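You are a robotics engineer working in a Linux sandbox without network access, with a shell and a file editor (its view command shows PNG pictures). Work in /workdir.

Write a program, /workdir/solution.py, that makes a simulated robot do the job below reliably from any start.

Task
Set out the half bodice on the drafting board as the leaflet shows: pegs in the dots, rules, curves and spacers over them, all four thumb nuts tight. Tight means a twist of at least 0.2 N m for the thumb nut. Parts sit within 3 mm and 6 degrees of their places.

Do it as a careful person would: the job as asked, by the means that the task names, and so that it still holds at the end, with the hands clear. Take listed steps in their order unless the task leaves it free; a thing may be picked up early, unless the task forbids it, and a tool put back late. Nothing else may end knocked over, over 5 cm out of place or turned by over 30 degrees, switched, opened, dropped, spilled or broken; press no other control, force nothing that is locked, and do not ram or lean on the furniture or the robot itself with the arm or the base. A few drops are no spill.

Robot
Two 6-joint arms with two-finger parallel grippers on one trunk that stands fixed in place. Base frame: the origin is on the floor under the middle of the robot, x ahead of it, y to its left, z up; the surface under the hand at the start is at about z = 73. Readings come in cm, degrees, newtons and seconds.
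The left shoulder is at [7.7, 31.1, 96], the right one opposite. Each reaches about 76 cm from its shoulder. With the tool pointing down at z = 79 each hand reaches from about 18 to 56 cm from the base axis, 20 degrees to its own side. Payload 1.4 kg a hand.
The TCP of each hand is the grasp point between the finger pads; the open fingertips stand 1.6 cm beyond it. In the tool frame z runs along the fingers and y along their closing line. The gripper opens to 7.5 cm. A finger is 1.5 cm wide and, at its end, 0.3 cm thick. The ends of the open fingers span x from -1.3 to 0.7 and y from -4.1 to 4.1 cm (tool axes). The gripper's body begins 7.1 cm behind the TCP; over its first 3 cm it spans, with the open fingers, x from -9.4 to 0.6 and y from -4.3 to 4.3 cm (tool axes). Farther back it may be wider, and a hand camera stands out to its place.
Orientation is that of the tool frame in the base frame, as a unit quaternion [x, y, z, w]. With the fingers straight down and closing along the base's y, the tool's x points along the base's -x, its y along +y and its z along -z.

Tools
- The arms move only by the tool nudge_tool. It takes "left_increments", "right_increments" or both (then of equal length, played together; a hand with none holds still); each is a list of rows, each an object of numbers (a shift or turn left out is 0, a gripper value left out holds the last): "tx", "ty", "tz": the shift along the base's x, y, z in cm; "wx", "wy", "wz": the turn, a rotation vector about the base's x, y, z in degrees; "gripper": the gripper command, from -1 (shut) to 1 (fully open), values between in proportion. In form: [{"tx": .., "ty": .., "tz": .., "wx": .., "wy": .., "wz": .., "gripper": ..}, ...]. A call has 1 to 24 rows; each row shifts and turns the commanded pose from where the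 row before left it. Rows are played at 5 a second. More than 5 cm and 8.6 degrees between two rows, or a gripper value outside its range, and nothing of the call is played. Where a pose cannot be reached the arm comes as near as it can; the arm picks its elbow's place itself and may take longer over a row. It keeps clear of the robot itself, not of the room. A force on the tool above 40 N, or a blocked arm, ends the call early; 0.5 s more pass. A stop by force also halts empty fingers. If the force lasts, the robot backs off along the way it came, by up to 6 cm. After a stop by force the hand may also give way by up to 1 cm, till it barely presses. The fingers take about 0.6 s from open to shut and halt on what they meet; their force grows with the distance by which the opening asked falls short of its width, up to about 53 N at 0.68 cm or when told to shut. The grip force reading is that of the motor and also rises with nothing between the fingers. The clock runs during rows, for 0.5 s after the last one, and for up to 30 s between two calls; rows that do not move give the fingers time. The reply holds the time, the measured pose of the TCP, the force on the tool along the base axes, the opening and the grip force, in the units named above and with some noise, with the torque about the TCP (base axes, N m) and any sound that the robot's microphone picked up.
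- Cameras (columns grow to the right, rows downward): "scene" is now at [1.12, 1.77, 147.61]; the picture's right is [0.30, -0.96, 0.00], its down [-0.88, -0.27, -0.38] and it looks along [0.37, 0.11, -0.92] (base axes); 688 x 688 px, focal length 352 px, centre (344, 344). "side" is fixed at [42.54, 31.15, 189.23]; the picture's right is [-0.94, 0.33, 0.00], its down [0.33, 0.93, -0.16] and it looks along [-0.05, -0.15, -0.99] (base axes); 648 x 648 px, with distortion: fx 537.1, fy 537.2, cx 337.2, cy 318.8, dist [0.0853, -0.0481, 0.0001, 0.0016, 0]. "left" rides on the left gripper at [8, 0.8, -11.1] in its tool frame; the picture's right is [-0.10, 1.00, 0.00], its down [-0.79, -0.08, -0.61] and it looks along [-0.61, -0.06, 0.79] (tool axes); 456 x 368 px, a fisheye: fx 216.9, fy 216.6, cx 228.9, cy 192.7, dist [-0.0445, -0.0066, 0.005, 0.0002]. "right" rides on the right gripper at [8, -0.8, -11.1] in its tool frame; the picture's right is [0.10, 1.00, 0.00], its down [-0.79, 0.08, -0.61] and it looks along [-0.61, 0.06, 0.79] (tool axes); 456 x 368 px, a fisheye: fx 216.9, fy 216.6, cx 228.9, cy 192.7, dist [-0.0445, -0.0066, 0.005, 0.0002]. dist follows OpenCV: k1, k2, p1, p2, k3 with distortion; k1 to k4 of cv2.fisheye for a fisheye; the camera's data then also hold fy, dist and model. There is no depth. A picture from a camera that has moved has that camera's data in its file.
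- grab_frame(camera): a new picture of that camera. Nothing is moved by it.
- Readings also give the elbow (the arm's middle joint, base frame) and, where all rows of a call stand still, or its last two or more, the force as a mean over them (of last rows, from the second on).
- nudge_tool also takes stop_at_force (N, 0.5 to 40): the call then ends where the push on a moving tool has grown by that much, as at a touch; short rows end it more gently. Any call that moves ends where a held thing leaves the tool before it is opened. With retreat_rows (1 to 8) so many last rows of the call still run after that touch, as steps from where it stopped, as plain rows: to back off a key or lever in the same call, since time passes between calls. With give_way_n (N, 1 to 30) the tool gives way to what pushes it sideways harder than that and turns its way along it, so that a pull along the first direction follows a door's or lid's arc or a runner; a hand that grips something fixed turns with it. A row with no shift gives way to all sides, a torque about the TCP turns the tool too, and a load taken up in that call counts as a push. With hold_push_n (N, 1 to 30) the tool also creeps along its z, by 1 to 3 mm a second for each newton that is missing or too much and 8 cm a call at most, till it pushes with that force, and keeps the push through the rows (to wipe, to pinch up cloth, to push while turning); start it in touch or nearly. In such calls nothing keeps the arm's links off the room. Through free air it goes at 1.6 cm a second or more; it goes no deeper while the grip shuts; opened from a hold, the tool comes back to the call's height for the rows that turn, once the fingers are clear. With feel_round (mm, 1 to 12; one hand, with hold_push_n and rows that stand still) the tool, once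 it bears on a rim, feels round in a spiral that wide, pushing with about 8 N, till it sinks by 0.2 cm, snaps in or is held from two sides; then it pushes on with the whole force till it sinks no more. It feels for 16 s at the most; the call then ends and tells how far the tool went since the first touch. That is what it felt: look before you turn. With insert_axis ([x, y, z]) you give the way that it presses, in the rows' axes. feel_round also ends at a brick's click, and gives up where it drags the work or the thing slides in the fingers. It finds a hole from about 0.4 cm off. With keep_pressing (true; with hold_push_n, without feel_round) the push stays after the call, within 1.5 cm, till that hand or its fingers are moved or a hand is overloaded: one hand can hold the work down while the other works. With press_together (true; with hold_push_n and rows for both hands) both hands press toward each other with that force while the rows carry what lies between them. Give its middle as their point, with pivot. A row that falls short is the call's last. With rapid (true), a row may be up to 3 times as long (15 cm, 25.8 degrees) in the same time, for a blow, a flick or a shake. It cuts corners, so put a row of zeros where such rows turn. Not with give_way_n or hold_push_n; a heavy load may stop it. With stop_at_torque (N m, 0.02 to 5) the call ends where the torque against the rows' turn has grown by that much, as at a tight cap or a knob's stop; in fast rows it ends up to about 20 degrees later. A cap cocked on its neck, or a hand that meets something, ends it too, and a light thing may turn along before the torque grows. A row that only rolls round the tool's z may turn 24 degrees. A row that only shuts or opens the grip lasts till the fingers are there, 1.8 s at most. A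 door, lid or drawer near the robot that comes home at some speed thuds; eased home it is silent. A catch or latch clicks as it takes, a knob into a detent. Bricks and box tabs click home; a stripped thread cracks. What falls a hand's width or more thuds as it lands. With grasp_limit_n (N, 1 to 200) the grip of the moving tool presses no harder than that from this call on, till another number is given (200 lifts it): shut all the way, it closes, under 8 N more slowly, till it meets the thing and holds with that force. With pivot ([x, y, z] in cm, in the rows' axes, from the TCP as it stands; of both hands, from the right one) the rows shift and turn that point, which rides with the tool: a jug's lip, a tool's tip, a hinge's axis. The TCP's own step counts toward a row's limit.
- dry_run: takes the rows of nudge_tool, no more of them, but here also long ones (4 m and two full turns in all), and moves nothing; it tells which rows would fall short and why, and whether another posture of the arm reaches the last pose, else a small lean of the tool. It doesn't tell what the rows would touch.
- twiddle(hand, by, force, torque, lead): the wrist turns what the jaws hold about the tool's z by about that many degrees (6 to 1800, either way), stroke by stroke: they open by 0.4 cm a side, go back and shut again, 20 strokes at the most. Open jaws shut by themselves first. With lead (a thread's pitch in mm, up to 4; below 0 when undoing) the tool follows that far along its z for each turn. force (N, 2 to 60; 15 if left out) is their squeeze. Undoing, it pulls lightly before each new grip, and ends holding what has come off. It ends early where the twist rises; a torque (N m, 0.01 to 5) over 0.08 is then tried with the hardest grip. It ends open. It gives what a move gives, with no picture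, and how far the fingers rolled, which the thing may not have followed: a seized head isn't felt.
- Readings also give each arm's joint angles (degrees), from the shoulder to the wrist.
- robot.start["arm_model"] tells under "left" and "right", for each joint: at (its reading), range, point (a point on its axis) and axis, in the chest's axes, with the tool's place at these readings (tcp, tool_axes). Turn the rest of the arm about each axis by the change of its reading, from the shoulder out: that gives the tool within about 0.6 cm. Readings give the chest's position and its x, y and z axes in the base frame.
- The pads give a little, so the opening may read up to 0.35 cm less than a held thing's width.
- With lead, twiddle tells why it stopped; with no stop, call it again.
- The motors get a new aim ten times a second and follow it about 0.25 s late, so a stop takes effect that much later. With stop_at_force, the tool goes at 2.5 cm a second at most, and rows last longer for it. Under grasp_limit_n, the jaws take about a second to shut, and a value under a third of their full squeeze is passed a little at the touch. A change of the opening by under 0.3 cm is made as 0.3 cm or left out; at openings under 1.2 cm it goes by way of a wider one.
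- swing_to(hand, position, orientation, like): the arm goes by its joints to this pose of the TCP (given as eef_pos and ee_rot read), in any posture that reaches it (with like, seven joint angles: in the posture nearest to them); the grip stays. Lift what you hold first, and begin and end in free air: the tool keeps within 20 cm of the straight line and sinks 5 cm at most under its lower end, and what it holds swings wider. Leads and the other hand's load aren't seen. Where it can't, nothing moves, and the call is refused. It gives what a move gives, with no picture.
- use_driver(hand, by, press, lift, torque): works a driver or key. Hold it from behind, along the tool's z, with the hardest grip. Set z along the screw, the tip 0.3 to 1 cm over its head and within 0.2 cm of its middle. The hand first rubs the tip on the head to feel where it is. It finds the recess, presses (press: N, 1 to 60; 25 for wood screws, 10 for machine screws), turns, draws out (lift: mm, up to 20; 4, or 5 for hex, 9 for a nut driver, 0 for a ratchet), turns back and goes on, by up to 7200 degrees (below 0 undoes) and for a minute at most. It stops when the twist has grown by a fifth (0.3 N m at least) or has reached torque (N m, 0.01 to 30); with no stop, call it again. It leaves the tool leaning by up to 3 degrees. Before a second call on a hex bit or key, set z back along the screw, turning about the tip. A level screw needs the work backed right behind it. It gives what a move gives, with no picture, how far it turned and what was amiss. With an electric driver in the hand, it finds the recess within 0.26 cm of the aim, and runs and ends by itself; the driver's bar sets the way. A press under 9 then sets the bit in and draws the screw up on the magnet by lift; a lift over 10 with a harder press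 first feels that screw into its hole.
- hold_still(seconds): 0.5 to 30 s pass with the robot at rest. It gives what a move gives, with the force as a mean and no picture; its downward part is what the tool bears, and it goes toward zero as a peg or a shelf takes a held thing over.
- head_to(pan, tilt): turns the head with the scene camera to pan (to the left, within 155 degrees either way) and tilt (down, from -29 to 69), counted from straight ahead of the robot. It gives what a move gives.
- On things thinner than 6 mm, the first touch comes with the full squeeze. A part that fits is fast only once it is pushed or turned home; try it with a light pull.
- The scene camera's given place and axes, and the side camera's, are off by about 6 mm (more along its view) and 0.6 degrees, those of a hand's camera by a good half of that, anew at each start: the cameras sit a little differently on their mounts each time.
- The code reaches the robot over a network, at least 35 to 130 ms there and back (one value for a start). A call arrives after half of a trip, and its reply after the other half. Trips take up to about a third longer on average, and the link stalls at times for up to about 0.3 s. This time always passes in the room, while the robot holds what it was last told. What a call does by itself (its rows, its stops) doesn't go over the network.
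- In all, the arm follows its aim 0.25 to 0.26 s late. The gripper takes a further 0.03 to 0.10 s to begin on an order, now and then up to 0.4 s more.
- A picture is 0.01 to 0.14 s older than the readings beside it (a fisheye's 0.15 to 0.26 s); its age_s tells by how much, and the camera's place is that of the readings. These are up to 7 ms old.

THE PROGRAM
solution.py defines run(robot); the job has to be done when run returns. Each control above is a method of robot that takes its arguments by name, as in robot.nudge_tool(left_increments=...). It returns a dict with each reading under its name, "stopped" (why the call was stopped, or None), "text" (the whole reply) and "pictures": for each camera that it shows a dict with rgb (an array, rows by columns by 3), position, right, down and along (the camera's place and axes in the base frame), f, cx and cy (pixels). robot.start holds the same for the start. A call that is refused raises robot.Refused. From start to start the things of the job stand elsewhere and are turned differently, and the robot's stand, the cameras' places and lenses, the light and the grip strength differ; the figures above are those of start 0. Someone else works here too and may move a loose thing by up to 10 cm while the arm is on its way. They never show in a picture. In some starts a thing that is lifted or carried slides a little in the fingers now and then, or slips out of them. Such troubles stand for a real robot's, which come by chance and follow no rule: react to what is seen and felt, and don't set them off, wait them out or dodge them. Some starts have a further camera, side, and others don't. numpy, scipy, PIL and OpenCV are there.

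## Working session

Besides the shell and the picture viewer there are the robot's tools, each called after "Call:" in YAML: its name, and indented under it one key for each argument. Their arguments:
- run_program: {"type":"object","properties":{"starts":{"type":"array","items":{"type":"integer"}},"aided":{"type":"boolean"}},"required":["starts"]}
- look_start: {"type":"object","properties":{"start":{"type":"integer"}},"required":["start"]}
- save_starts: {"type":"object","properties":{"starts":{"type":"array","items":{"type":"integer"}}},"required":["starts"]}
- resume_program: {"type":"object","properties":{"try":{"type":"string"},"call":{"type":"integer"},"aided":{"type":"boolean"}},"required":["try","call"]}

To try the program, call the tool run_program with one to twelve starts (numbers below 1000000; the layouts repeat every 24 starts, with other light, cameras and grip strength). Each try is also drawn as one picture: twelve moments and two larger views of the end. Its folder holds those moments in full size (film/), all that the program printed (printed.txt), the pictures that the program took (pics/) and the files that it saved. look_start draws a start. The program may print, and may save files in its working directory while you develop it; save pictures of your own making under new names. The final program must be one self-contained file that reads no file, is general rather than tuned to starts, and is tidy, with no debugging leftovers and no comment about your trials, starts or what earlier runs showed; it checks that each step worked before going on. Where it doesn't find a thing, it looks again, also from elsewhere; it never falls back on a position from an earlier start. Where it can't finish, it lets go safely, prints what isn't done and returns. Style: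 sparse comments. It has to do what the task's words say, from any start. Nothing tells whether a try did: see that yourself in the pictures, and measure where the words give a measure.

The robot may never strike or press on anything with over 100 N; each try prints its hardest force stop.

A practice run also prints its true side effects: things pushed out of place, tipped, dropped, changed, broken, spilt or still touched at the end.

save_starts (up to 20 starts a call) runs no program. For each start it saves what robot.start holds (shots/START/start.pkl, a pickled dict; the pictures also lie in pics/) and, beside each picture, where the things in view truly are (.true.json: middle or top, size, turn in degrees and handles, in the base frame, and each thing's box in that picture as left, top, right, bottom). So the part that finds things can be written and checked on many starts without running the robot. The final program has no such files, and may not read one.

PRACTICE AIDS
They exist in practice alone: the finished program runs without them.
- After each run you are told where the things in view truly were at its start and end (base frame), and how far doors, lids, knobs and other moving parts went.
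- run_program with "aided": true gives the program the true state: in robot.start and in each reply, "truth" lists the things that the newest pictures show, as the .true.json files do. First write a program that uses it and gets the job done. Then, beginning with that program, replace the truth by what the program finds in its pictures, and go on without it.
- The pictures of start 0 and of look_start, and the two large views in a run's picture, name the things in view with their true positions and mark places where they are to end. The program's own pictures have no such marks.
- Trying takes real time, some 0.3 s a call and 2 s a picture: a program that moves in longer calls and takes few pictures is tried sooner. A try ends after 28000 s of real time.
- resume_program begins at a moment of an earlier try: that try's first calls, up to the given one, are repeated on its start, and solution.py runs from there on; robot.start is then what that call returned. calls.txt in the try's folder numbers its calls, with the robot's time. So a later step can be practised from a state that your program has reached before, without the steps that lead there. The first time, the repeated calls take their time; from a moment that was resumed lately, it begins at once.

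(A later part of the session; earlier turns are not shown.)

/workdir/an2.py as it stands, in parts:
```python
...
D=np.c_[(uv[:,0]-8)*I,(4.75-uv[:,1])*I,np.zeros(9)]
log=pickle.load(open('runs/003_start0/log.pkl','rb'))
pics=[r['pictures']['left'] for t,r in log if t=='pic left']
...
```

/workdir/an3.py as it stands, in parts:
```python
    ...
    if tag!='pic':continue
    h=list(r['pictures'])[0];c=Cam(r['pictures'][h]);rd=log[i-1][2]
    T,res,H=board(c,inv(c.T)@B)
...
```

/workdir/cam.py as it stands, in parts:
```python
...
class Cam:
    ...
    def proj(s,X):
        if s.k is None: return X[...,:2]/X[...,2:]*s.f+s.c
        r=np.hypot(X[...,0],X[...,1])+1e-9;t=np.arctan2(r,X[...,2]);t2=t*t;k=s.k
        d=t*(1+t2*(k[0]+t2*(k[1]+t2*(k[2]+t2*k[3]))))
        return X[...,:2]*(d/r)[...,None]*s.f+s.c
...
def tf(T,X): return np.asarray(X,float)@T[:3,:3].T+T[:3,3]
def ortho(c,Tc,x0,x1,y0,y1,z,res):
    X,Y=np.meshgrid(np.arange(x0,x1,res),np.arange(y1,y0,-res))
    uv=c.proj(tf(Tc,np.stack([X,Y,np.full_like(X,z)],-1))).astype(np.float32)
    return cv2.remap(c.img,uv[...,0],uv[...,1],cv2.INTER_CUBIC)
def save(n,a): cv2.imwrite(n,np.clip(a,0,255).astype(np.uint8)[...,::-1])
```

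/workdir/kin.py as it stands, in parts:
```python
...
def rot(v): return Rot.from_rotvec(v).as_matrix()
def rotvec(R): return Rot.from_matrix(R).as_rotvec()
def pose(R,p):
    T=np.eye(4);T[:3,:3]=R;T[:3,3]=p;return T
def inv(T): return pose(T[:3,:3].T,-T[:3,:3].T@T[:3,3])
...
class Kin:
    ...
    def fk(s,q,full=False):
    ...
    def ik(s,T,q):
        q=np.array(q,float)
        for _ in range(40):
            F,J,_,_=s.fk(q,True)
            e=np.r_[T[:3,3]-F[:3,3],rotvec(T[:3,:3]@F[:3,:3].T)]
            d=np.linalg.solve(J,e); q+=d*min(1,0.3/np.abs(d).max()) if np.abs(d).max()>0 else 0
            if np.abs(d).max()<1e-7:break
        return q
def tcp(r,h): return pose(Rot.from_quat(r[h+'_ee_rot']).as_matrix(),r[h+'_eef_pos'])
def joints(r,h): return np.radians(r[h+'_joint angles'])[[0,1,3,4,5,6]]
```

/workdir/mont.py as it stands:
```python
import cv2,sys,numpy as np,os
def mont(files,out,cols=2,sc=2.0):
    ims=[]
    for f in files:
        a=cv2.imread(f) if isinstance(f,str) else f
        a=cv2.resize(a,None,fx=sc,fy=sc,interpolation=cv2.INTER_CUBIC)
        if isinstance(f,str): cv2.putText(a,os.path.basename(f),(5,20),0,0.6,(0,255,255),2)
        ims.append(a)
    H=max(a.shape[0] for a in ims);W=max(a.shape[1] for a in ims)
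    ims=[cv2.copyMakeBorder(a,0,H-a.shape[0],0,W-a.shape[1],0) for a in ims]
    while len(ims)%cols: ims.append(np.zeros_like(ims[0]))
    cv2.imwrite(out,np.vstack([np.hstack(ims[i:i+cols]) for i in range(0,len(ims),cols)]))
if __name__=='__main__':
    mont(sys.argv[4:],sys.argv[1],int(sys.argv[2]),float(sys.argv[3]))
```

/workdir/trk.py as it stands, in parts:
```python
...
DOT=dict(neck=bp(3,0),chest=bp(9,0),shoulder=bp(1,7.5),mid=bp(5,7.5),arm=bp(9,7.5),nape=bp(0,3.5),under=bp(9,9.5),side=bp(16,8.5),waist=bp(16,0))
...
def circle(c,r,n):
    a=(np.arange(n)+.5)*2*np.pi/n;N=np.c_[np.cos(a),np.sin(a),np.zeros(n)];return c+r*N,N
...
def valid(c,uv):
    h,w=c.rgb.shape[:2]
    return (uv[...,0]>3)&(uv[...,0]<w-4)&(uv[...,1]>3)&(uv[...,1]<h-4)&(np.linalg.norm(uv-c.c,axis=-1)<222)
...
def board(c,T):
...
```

Call:
run_program:
  starts: [0]

```text
start 0: the program ran to its end; ended at 70 s after 46 calls; force stops 0; side effects: none; picture: runs/005_start0/film.png
truly, at the start (base frame, cm): drafting board middle [31.7, 17.3, 75.9], turned -93.0 degrees; brass peg middle [52.7, 38.1, 75.8], turned 99.0 degrees; brass peg middle [53.3, 34.2, 75.8], turned 99.0 degrees; brass peg middle [53.9, 30.2, 75.8], turned 99.0 degrees; brass peg middle [54.5, 26.3, 75.8], turned 99.0 degrees; brass peg middle [55.1, 22.3, 75.8], turned 99.0 degrees; blue centre line rule middle [34.4, 45.2, 73.4], turned -3.0 degrees; red armhole line rule middle [27.7, 58.7, 73.4], turned -7.0 degrees; green side seam rule middle [27.6, -11.7, 73.4], turned -6.0 degrees; yellow chest line rule middle [29.1, 51.3, 73.4], turned 178.0 degrees; orange waist line rule middle [42.0, 66.0, 73.4], turned 8.0 degrees; purple neckline curve middle [21.8, -23.1, 73.4], turned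 -95.0 degrees; teal shoulder rule middle [45.5, -26.1, 73.4], turned -92.0 degrees; pink armhole curve middle [34.3, -23.6, 73.4], turned -97.0 degrees; black spacer middle [56.1, 1.0, 73.4], turned 151.0 degrees; black spacer middle [58.7, -17.0, 73.4], turned 103.0 degrees
truly, at the end (base frame, cm): drafting board middle [31.7, 17.3, 75.9], turned -93.0 degrees; brass peg middle [52.7, 38.1, 75.8], turned 99.0 degrees; brass peg middle [53.9, 30.2, 75.8], turned 99.0 degrees; brass peg middle [54.5, 26.3, 75.8], turned 99.0 degrees; brass peg middle [55.1, 22.3, 75.8], turned 99.0 degrees; blue centre line rule middle [34.4, 45.2, 73.4], turned -3.0 degrees; red armhole line rule middle [27.7, 58.7, 73.4], turned -7.0 degrees; green side seam rule middle [27.6, -11.7, 73.4], turned -6.0 degrees; yellow chest line rule middle [29.1, 51.3, 73.4], turned 178.0 degrees; orange waist line rule middle [42.0, 66.0, 73.4], turned 8.0 degrees; purple neckline curve middle [21.8, -23.1, 73.4], turned -95.0 degrees; teal shoulder rule middle [45.5, -26.1, 73.4], turned -92.0 degrees; pink armhole curve middle [34.3, -23.6, 73.4], turned -97.0 degrees; black spacer middle [56.1, 1.0, 73.4], turned 151.0 degrees; black spacer middle [58.7, -17.0, 73.4], turned 103.0 degrees; black spacer middle [50.7, -16.2, 73.4], turned -20.0 degrees
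84.] [31.2, 23.95, 84.61] [11.3, 13.7, 0.0, 121.1, 44.5, 89.6, 11.3] 2.61
left [31. 24. 84.] [31.17, 23.95, 84.57] [11.4, 13.8, 0.0, 121.1, 44.5, 89.7, 11.4] 0.0
left [31. 24. 84.] [31.15, 23.95, 84.53] [11.3, 13.8, 0.0, 121.1, 44.5, 89.6, 11.4] 7.5
left [53.50573952 30.         89.80796898] [52.67, 29.89, 89.93] [0.3, 18.4, 0.0, 110.7, 6.9, 90.5, 0.4] 7.5
left [56.6453942  30.         86.99341308] [55.99, 29.9, 87.28] [0.3, 25.5, 0.0, 110.6, -5.4, 90.5, 0.1] 7.5
left [57.61288198 28.         83.37820323] [57.86, 28.15, 84.1] [2.5, 32.2, 0.0, 118.7, -31.1, 91.7, 0.8] 7.5
left [59.61288198 26.         81.87820323] [59.14, 26.44, 82.04] [4.8, 37.6, 0.0, 114.5, -31.3, 93.8, 2.0] 7.5
left [53.61288198 26.         91.37820323] [54.29, 26.3, 91.36] [5.7, 15.4, 0.0, 123.5, -19.6, 94.6, 2.5] 7.5
left [58.35644099 18.68910162 94.85451521] [57.7, 19.51, 94.51] [10.6, 19.7, 0.0, 121.3, -34.5, 86.8, -0.9] 7.5
left [58.35644099 12.68910162 89.85451521] [57.83, 13.21, 89.68] [19.0, 30.1, 0.0, 120.0, -44.0, 93.6, 0.5] 7.5
left [ 57.35446494  20.95758029 105.00212884] [57.35, 20.78, 103.93] [8.1, 9.2, 0.0, 121.2, -34.5, 83.4, -0.4] 7.5
left [49.61288198 28.         93.37820323] [50.18, 27.5, 93.58] [4.1, 4.3, 0.0, 130.8, -15.5, 92.5, 1.1] 7.5
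left [43.40607172 39.36385215 84.37820323] [43.65, 39.43, 84.73] [-15.6, 10.6, 0.0, 151.1, -41.7, 85.5, -2.8] 7.5
left [41.40607172 39.36385215 82.37820323] [41.63, 39.29, 82.76] [-16.6, 13.4, 0.0, 156.6, -49.9, 84.6, -3.4] 7.5
left [43.43809    39.36949784 90.99341308] [43.08, 39.51, 90.04] [-16.1, -0.9, 0.0, 136.4, -4.4, 85.1, -3.5] 7.5
right [48.82247623 -8.33300032 86.99341308] [48.77, -8.0, 87.91] [28.9, 21.1, 0.0, 116.4, -7.7, 96.6, 6.1] 7.5
right [49.79192475 -8.34412015 81.37820323] [49.9, -7.87, 82.14] [28.6, 31.7, 0.0, 126.2, -37.7, 96.7, 4.7] 7.5
right [50.73893435 -8.36340708 79.8524464 ] [50.49, -7.84, 80.37] [28.3, 36.5, 0.0, 126.2, -44.4, 96.7, 4.5] 7.5
right [48.38487443 -1.28605569 81.8524464 ] [48.01, -1.89, 80.88] [31.9, 36.3, 0.0, 123.6, -40.9, 83.4, -3.2] 7.5
right [48.46342327 -8.46368491 86.63920756] [47.8, -8.45, 85.34] [28.3, 26.5, 0.0, 107.5, 7.7, 94.5, 5.7] 7.5
right [30.  0. 88.] [30.17, -0.44, 88.27] [46.2, 32.8, 0.0, 84.4, 62.2, 90.4, 45.7] 7.5
left [32. 30. 92.] [31.75, 30.05, 91.92] [-0.2, 7.6, 0.0, 110.4, 61.5, 89.8, -0.5] 7.5
left [30. 11. 90.] [30.16, 11.37, 90.44] [30.8, -0.2, 0.0, 123.0, 40.3, 65.6, -54.5] 7.5
left [30. 15. 94.] [30.04, 12.41, 91.58] [34.1, 1.9, 0.0, 116.6, 49.7, 74.3, -54.6] 7.5
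```

```bash
cd /workdir; P=runs/005_start0/pics; ls $P/*.png | xargs -n1 basename | tr '\n' ' '; F=($(ls $P/*.png | grep -v 000_)); python3 mont.py v/a.png 2 2 ${F[@]:7:4};  python3 mont.py v/b.png 2 2 ${F[13]} ${F[16]} ${F[17]} ${F[18]}
```

```text
000_left.png 000_right.png 000_scene.png 000_side.png 002_left.png 005_left.png 007_left.png 009_left.png 012_left.png 014_left.png 017_left.png 019_left.png 021_left.png 025_left.png 027_left.png 030_left.png 034_left.png 036_left.png 040_right.png 042_right.png 044_right.png 047_right.png 054_left.png 056_left.png 
```

View /workdir/v/a.png

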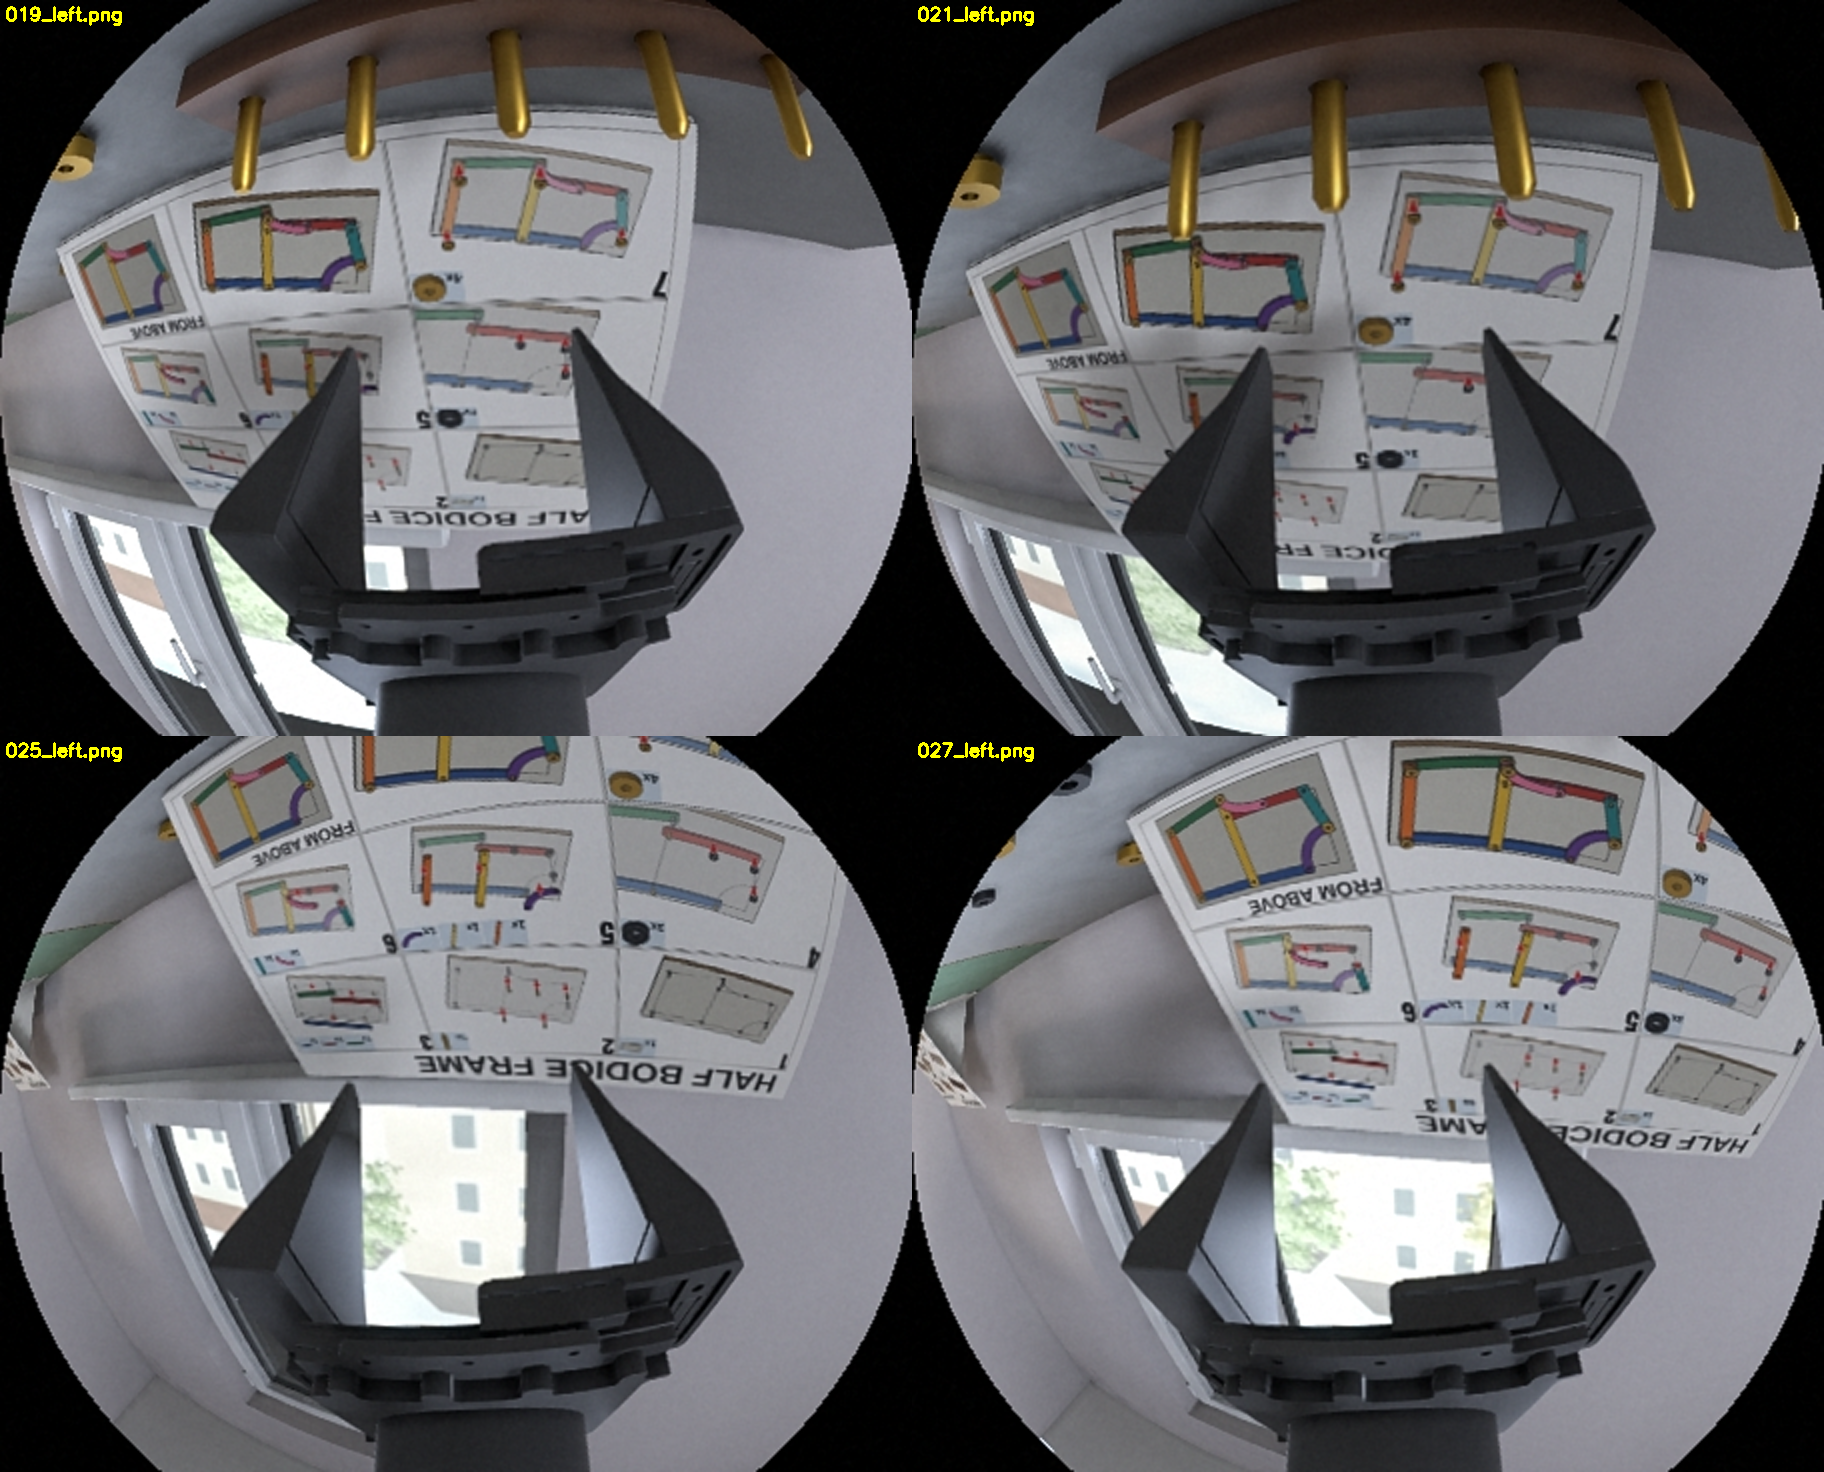

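View /workdir/v/b.png

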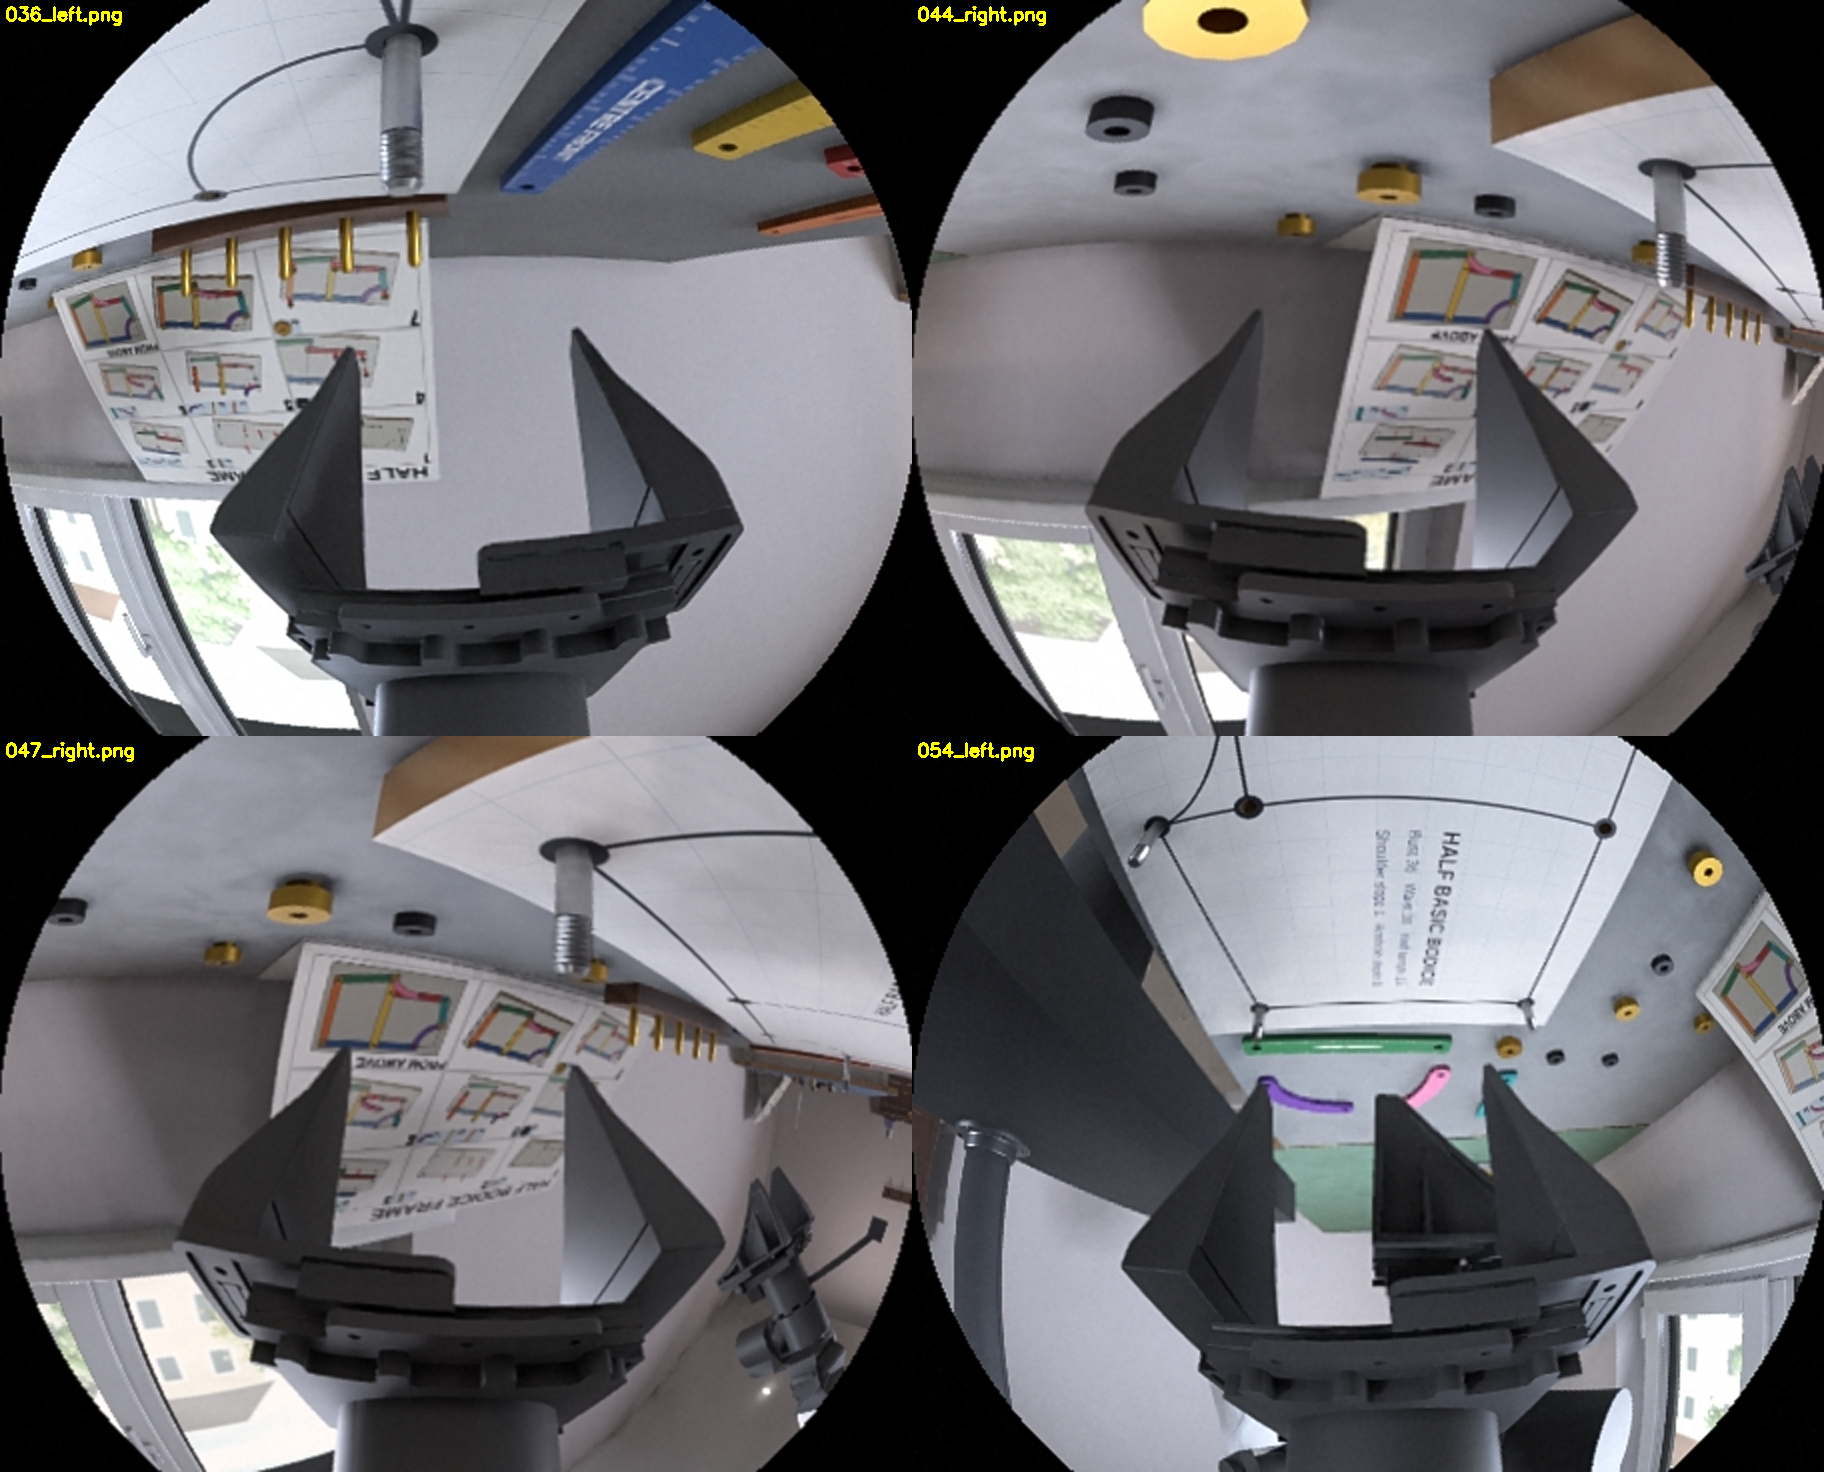

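```bash
cd /workdir; cat > an5.py <<'E'
import pickle,sys,json
from trk import *
np.set_printoptions(precision=2,suppress=True,linewidth=200)
s,B,out=pickle.load(open('runs/004_start0/fit.pkl','rb'))
log=pickle.load(open('runs/003_start0/log.pkl','rb'))
pics=[r['pictures']['right'] for t,r in log if t=='pic right']
B=pose(rot([0,0,np.radians(-92.6)]),[31.7,17.3,75])
ims=[]
for p in pics:
    c=Cam(p);T0=c.T.copy();T0[:3,:3]=rot(np.radians([-1.9,-2.6,-2.2]))@T0[:3,:3];T0[:3,3]+=[-.3,.6,-.3]
    T,res,H=board(c,inv(T0)@B);print([(len(x),np.median(np.abs(x))) for x in res],(B@inv(T))[:3,3]-c.T[:3,3],np.degrees(rotvec((B@inv(T))[:3,:3]@c.T[:3,:3].T)))
    ims.append((c,T@inv(B)))
o=ortho(*ims[0],15,41,-32,-8,73.8,0.02)
for x in range(15,41): cv2.line(o,(int((x-15)/.02),0),(int((x-15)/.02),12),(255,0,0));cv2.putText(o,str(x),(int((x-15)/.02),26),0,.4,(255,0,0))
save('v/a.png',o)
o=ortho(*ims[2],40,56,-34,-8,73.8,0.02);save('v/b.png',o)
pickle.dump(ims,open('v/ims.pkl','wb'))
E
python3 an5.py
```

```text
[(159, np.float64(0.045049544185709944)), (73, np.float64(0.16263724687470293)), (86, np.float64(0.11251603232434182))] [-0.13  0.69  0.37] [-2.01 -1.97 -1.75]
[(38, np.float64(0.024916865567208776)), (2, np.float64(0.3425850448292016)), (30, np.float64(0.04198649721405754))] [5.77 6.44 0.01] [-0.66 15.81 -1.85]
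[(30, np.float64(0.02228457638650884)), (3, np.float64(0.1163355461267579)), (27, np.float64(0.04668094183986998))] [5.25 4.81 1.24] [-1.05 12.96 -1.63]
```

View /workdir/v/a.png

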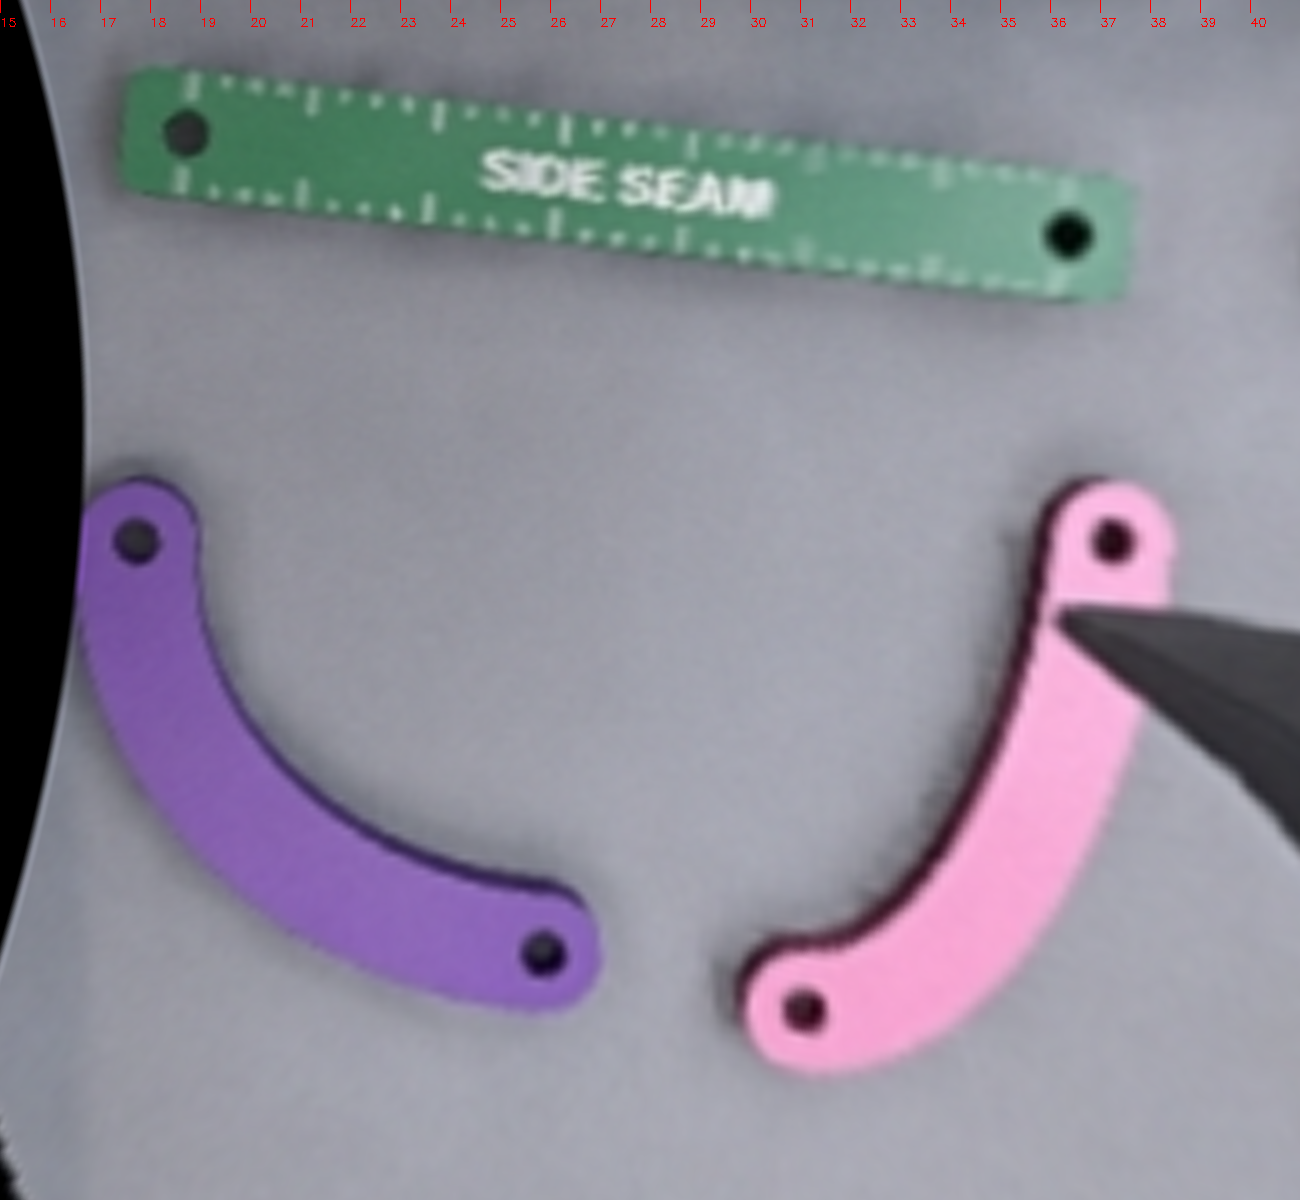

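View /workdir/v/b.png

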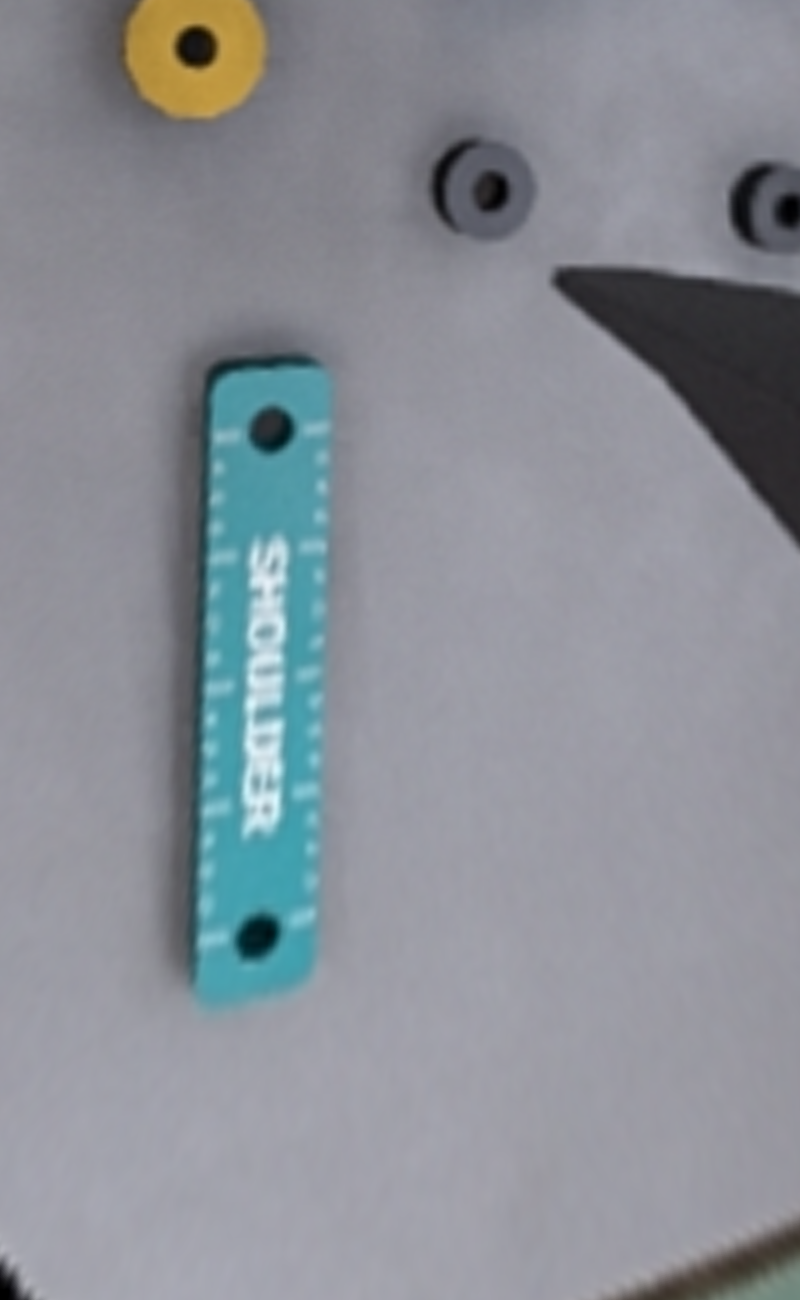

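```bash
cd /workdir; cat > an6.py <<'E'
import pickle,sys
from kin import *
np.set_printoptions(precision=2,suppress=True,linewidth=200)
for run in sys.argv[1:]:
  s,log=pickle.load(open(run+'/log.pkl','rb'))
  for h in('left','right'):
    K=Kin(s,h);A=[];Bq=[];Q=[]
    for i,(tag,cmd,r) in enumerate(log[:127]):
        if tag in('pic','init'):continue
        q=joints(r,h);qc=K.ik(cmd[h],q);T,J,_,_=K.fk(q,True);J[:3]/=100
        tau=J.T@np.r_[r[h+'_ft_force'],r[h+'_moment']]
        A.append(q-qc);Bq.append(tau);Q.append(q)
    A=np.array(A);Bq=np.array(Bq);Q=np.array(Q)
    print(run,h,'kp',np.array([np.polyfit(A[:,j],Bq[:,j],1) for j in range(6)]).T)
    dQ=np.diff(Q,axis=0)
    for j in range(6):
        p=np.degrees(A[1:,j][dQ[:,j]>0.003]);m=np.degrees(A[1:,j][dQ[:,j]<-0.003])
        if len(p) and len(m): print('   ',j,'+: %.2f %.2f   -: %.2f %.2f'%(p.mean(),p.std(),m.mean(),m.std()))
E
python3 an6.py runs/004_start0 runs/004_start1
cat > an7.py <<'E'
import pickle,sys,json
from trk import *
np.set_printoptions(precision=2,suppress=True,linewidth=200)
s,B,out=pickle.load(open('runs/004_start0/fit.pkl','rb'))
O=[o for o in out if np.median(np.abs(o[5]))<0.13 and len(o[5])>330]
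# side elevations of the studs, from the best views
ims=[]
for name in('nape','under','side','waist'):
    d=DOT[name];sc=[]
    for o in O:
        c=Cam(o[1]);C=inv(o[3])[:3,3];v=C-d;uv=c.proj(tf(o[3],[d,d+[0,0,4]]))
        if valid(c,uv).all() and uv[:,1].max()<170: sc.append((np.linalg.norm(uv[0]-uv[1]),o))
    sc.sort(key=lambda x:-x[0])
    for _,o in sc[:2]:
        c=Cam(o[1]);C=inv(o[3])[:3,3];v=C-d;e=np.cross([0,0,1],v);e/=np.linalg.norm(e)
        a,z=np.meshgrid(np.arange(-1,1,.01),np.arange(5,-1.5,-.01))
        uv=c.proj(tf(o[3],d+a[...,None]*e+z[...,None]*np.array([0,0,1.]))).astype(np.float32)
        im=cv2.remap(c.img,uv[...,0],uv[...,1],cv2.INTER_CUBIC)
        for k in range(0,5): cv2.line(im,(0,500-100*k),(30,500-100*k),(255,0,0))
        cv2.putText(im,'%s %.0f'%(name,np.degrees(np.arctan2(v[2],np.hypot(*v[:2])))),(5,640),0,.6,(255,0,0))
        ims.append(im)
save('v/a.png',np.hstack(ims))
E
python3 an7.py
```

```text
runs/004_start0 left kp [[ 35.6   -8.32 100.86 -39.26  15.43   7.32]
 [ -0.03   0.31   0.82   0.56   0.04   0.  ]]
    0 +: -0.39 0.18   -: 0.53 0.13
    1 +: -0.82 0.12   -: 1.80 0.05
    2 +: -1.26 0.10   -: 0.61 0.15
    3 +: -0.39 0.04   -: 1.17 0.07
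    5 +: -0.70 0.21   -: 0.54 0.11
runs/004_start0 right kp [[ 39.18  -6.67  97.06 -56.86  27.85   6.72]
 [  0.05   0.08  -0.53  -0.09   0.23   0.01]]
    0 +: -0.46 0.14   -: 0.40 0.08
    1 +: -1.26 0.06   -: 0.99 0.14
    2 +: -0.51 0.17   -: 1.35 0.13
    3 +: -0.89 0.15   -: 0.54 0.07
    5 +: -0.90 0.14   -: 0.62 0.17
runs/004_start1 left kp [[ 33.72   0.49 105.23 -68.32  35.92   6.59]
 [  0.02   0.24   0.36   0.39  -0.06  -0.  ]]
    0 +: -0.33 0.06   -: 0.30 0.12
    1 +: -0.94 0.18   -: 1.64 0.10
    2 +: -0.98 0.18   -: 0.74 0.27
    3 +: -0.35 0.13   -: 0.77 0.11
    5 +: -0.55 0.27   -: 0.67 0.25
runs/004_start1 right kp [[ 37.64  -5.69  93.64 -49.8   15.37   5.33]
 [  0.06   0.11  -0.02   0.17   0.04   0.  ]]
    0 +: -0.43 0.23   -: 0.26 0.15
    1 +: -0.85 0.10   -: 1.25 0.09
    2 +: -0.77 0.19   -: 0.89 0.16
    3 +: -0.37 0.14   -: 0.85 0.18
    5 +: -0.86 0.20   -: 0.73 0.23
```

View /workdir/v/a.png

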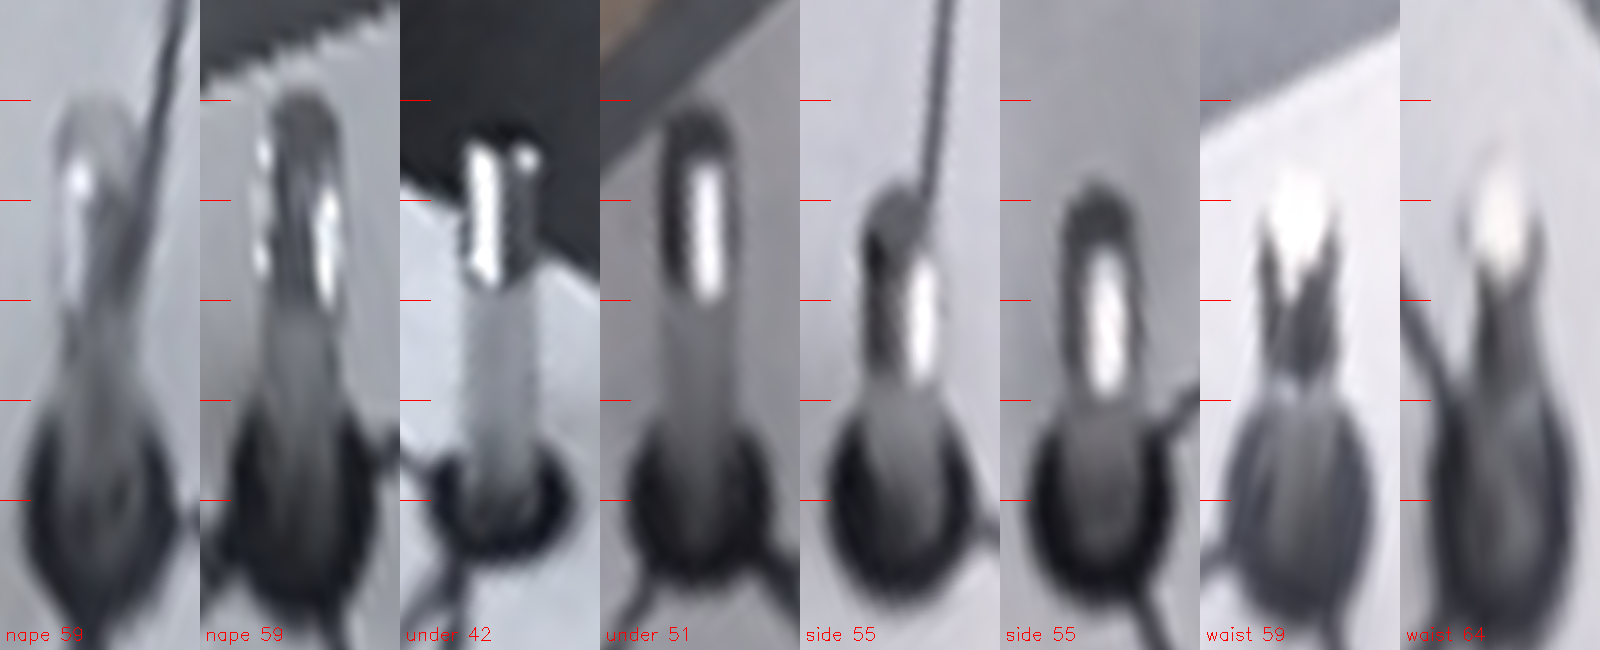

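```bash
cd /workdir; cat > an8.py <<'E'
import pickle,sys,json
from trk import *
np.set_printoptions(precision=2,suppress=True,linewidth=200)
s,log=pickle.load(open('runs/005_start0/log.pkl','rb'))
ims=[]
for i in(1,3,5,7):
    c=Cam(log[i][2]['pictures']['left']);rd=log[i-1][2];print(rd['left_gripper_width'])
    M=inv(c.T)@tcp(rd,'left')
    k=6;im=cv2.resize(c.img[150:250,160:320],None,fx=k,fy=k,interpolation=cv2.INTER_CUBIC)
    w=rd['left_gripper_width']/2
    for p in([0,w,1.6],[0,-w,1.6],[0.7,w,1.6],[.7,-w,1.6],[0.7,w,0],[.7,-w,0]):
        u=(c.proj(tf(M,p))-[160,150]+.5)*k-.5;cv2.circle(im,tuple(int(x) for x in u),2,(255,0,0),-1)
    ims.append(im)
save('v/a.png',np.vstack([np.hstack(ims[:2]),np.hstack(ims[2:])]))
c=Cam(log[-3][2]['pictures']['left']);save('v/b.png',cv2.resize(np.clip(c.img[160:290,200:320]*2,0,255),None,fx=6,fy=6,interpolation=cv2.INTER_CUBIC))
E
python3 an8.py
```

```text
7.5
4.89
2.61
0.0
```

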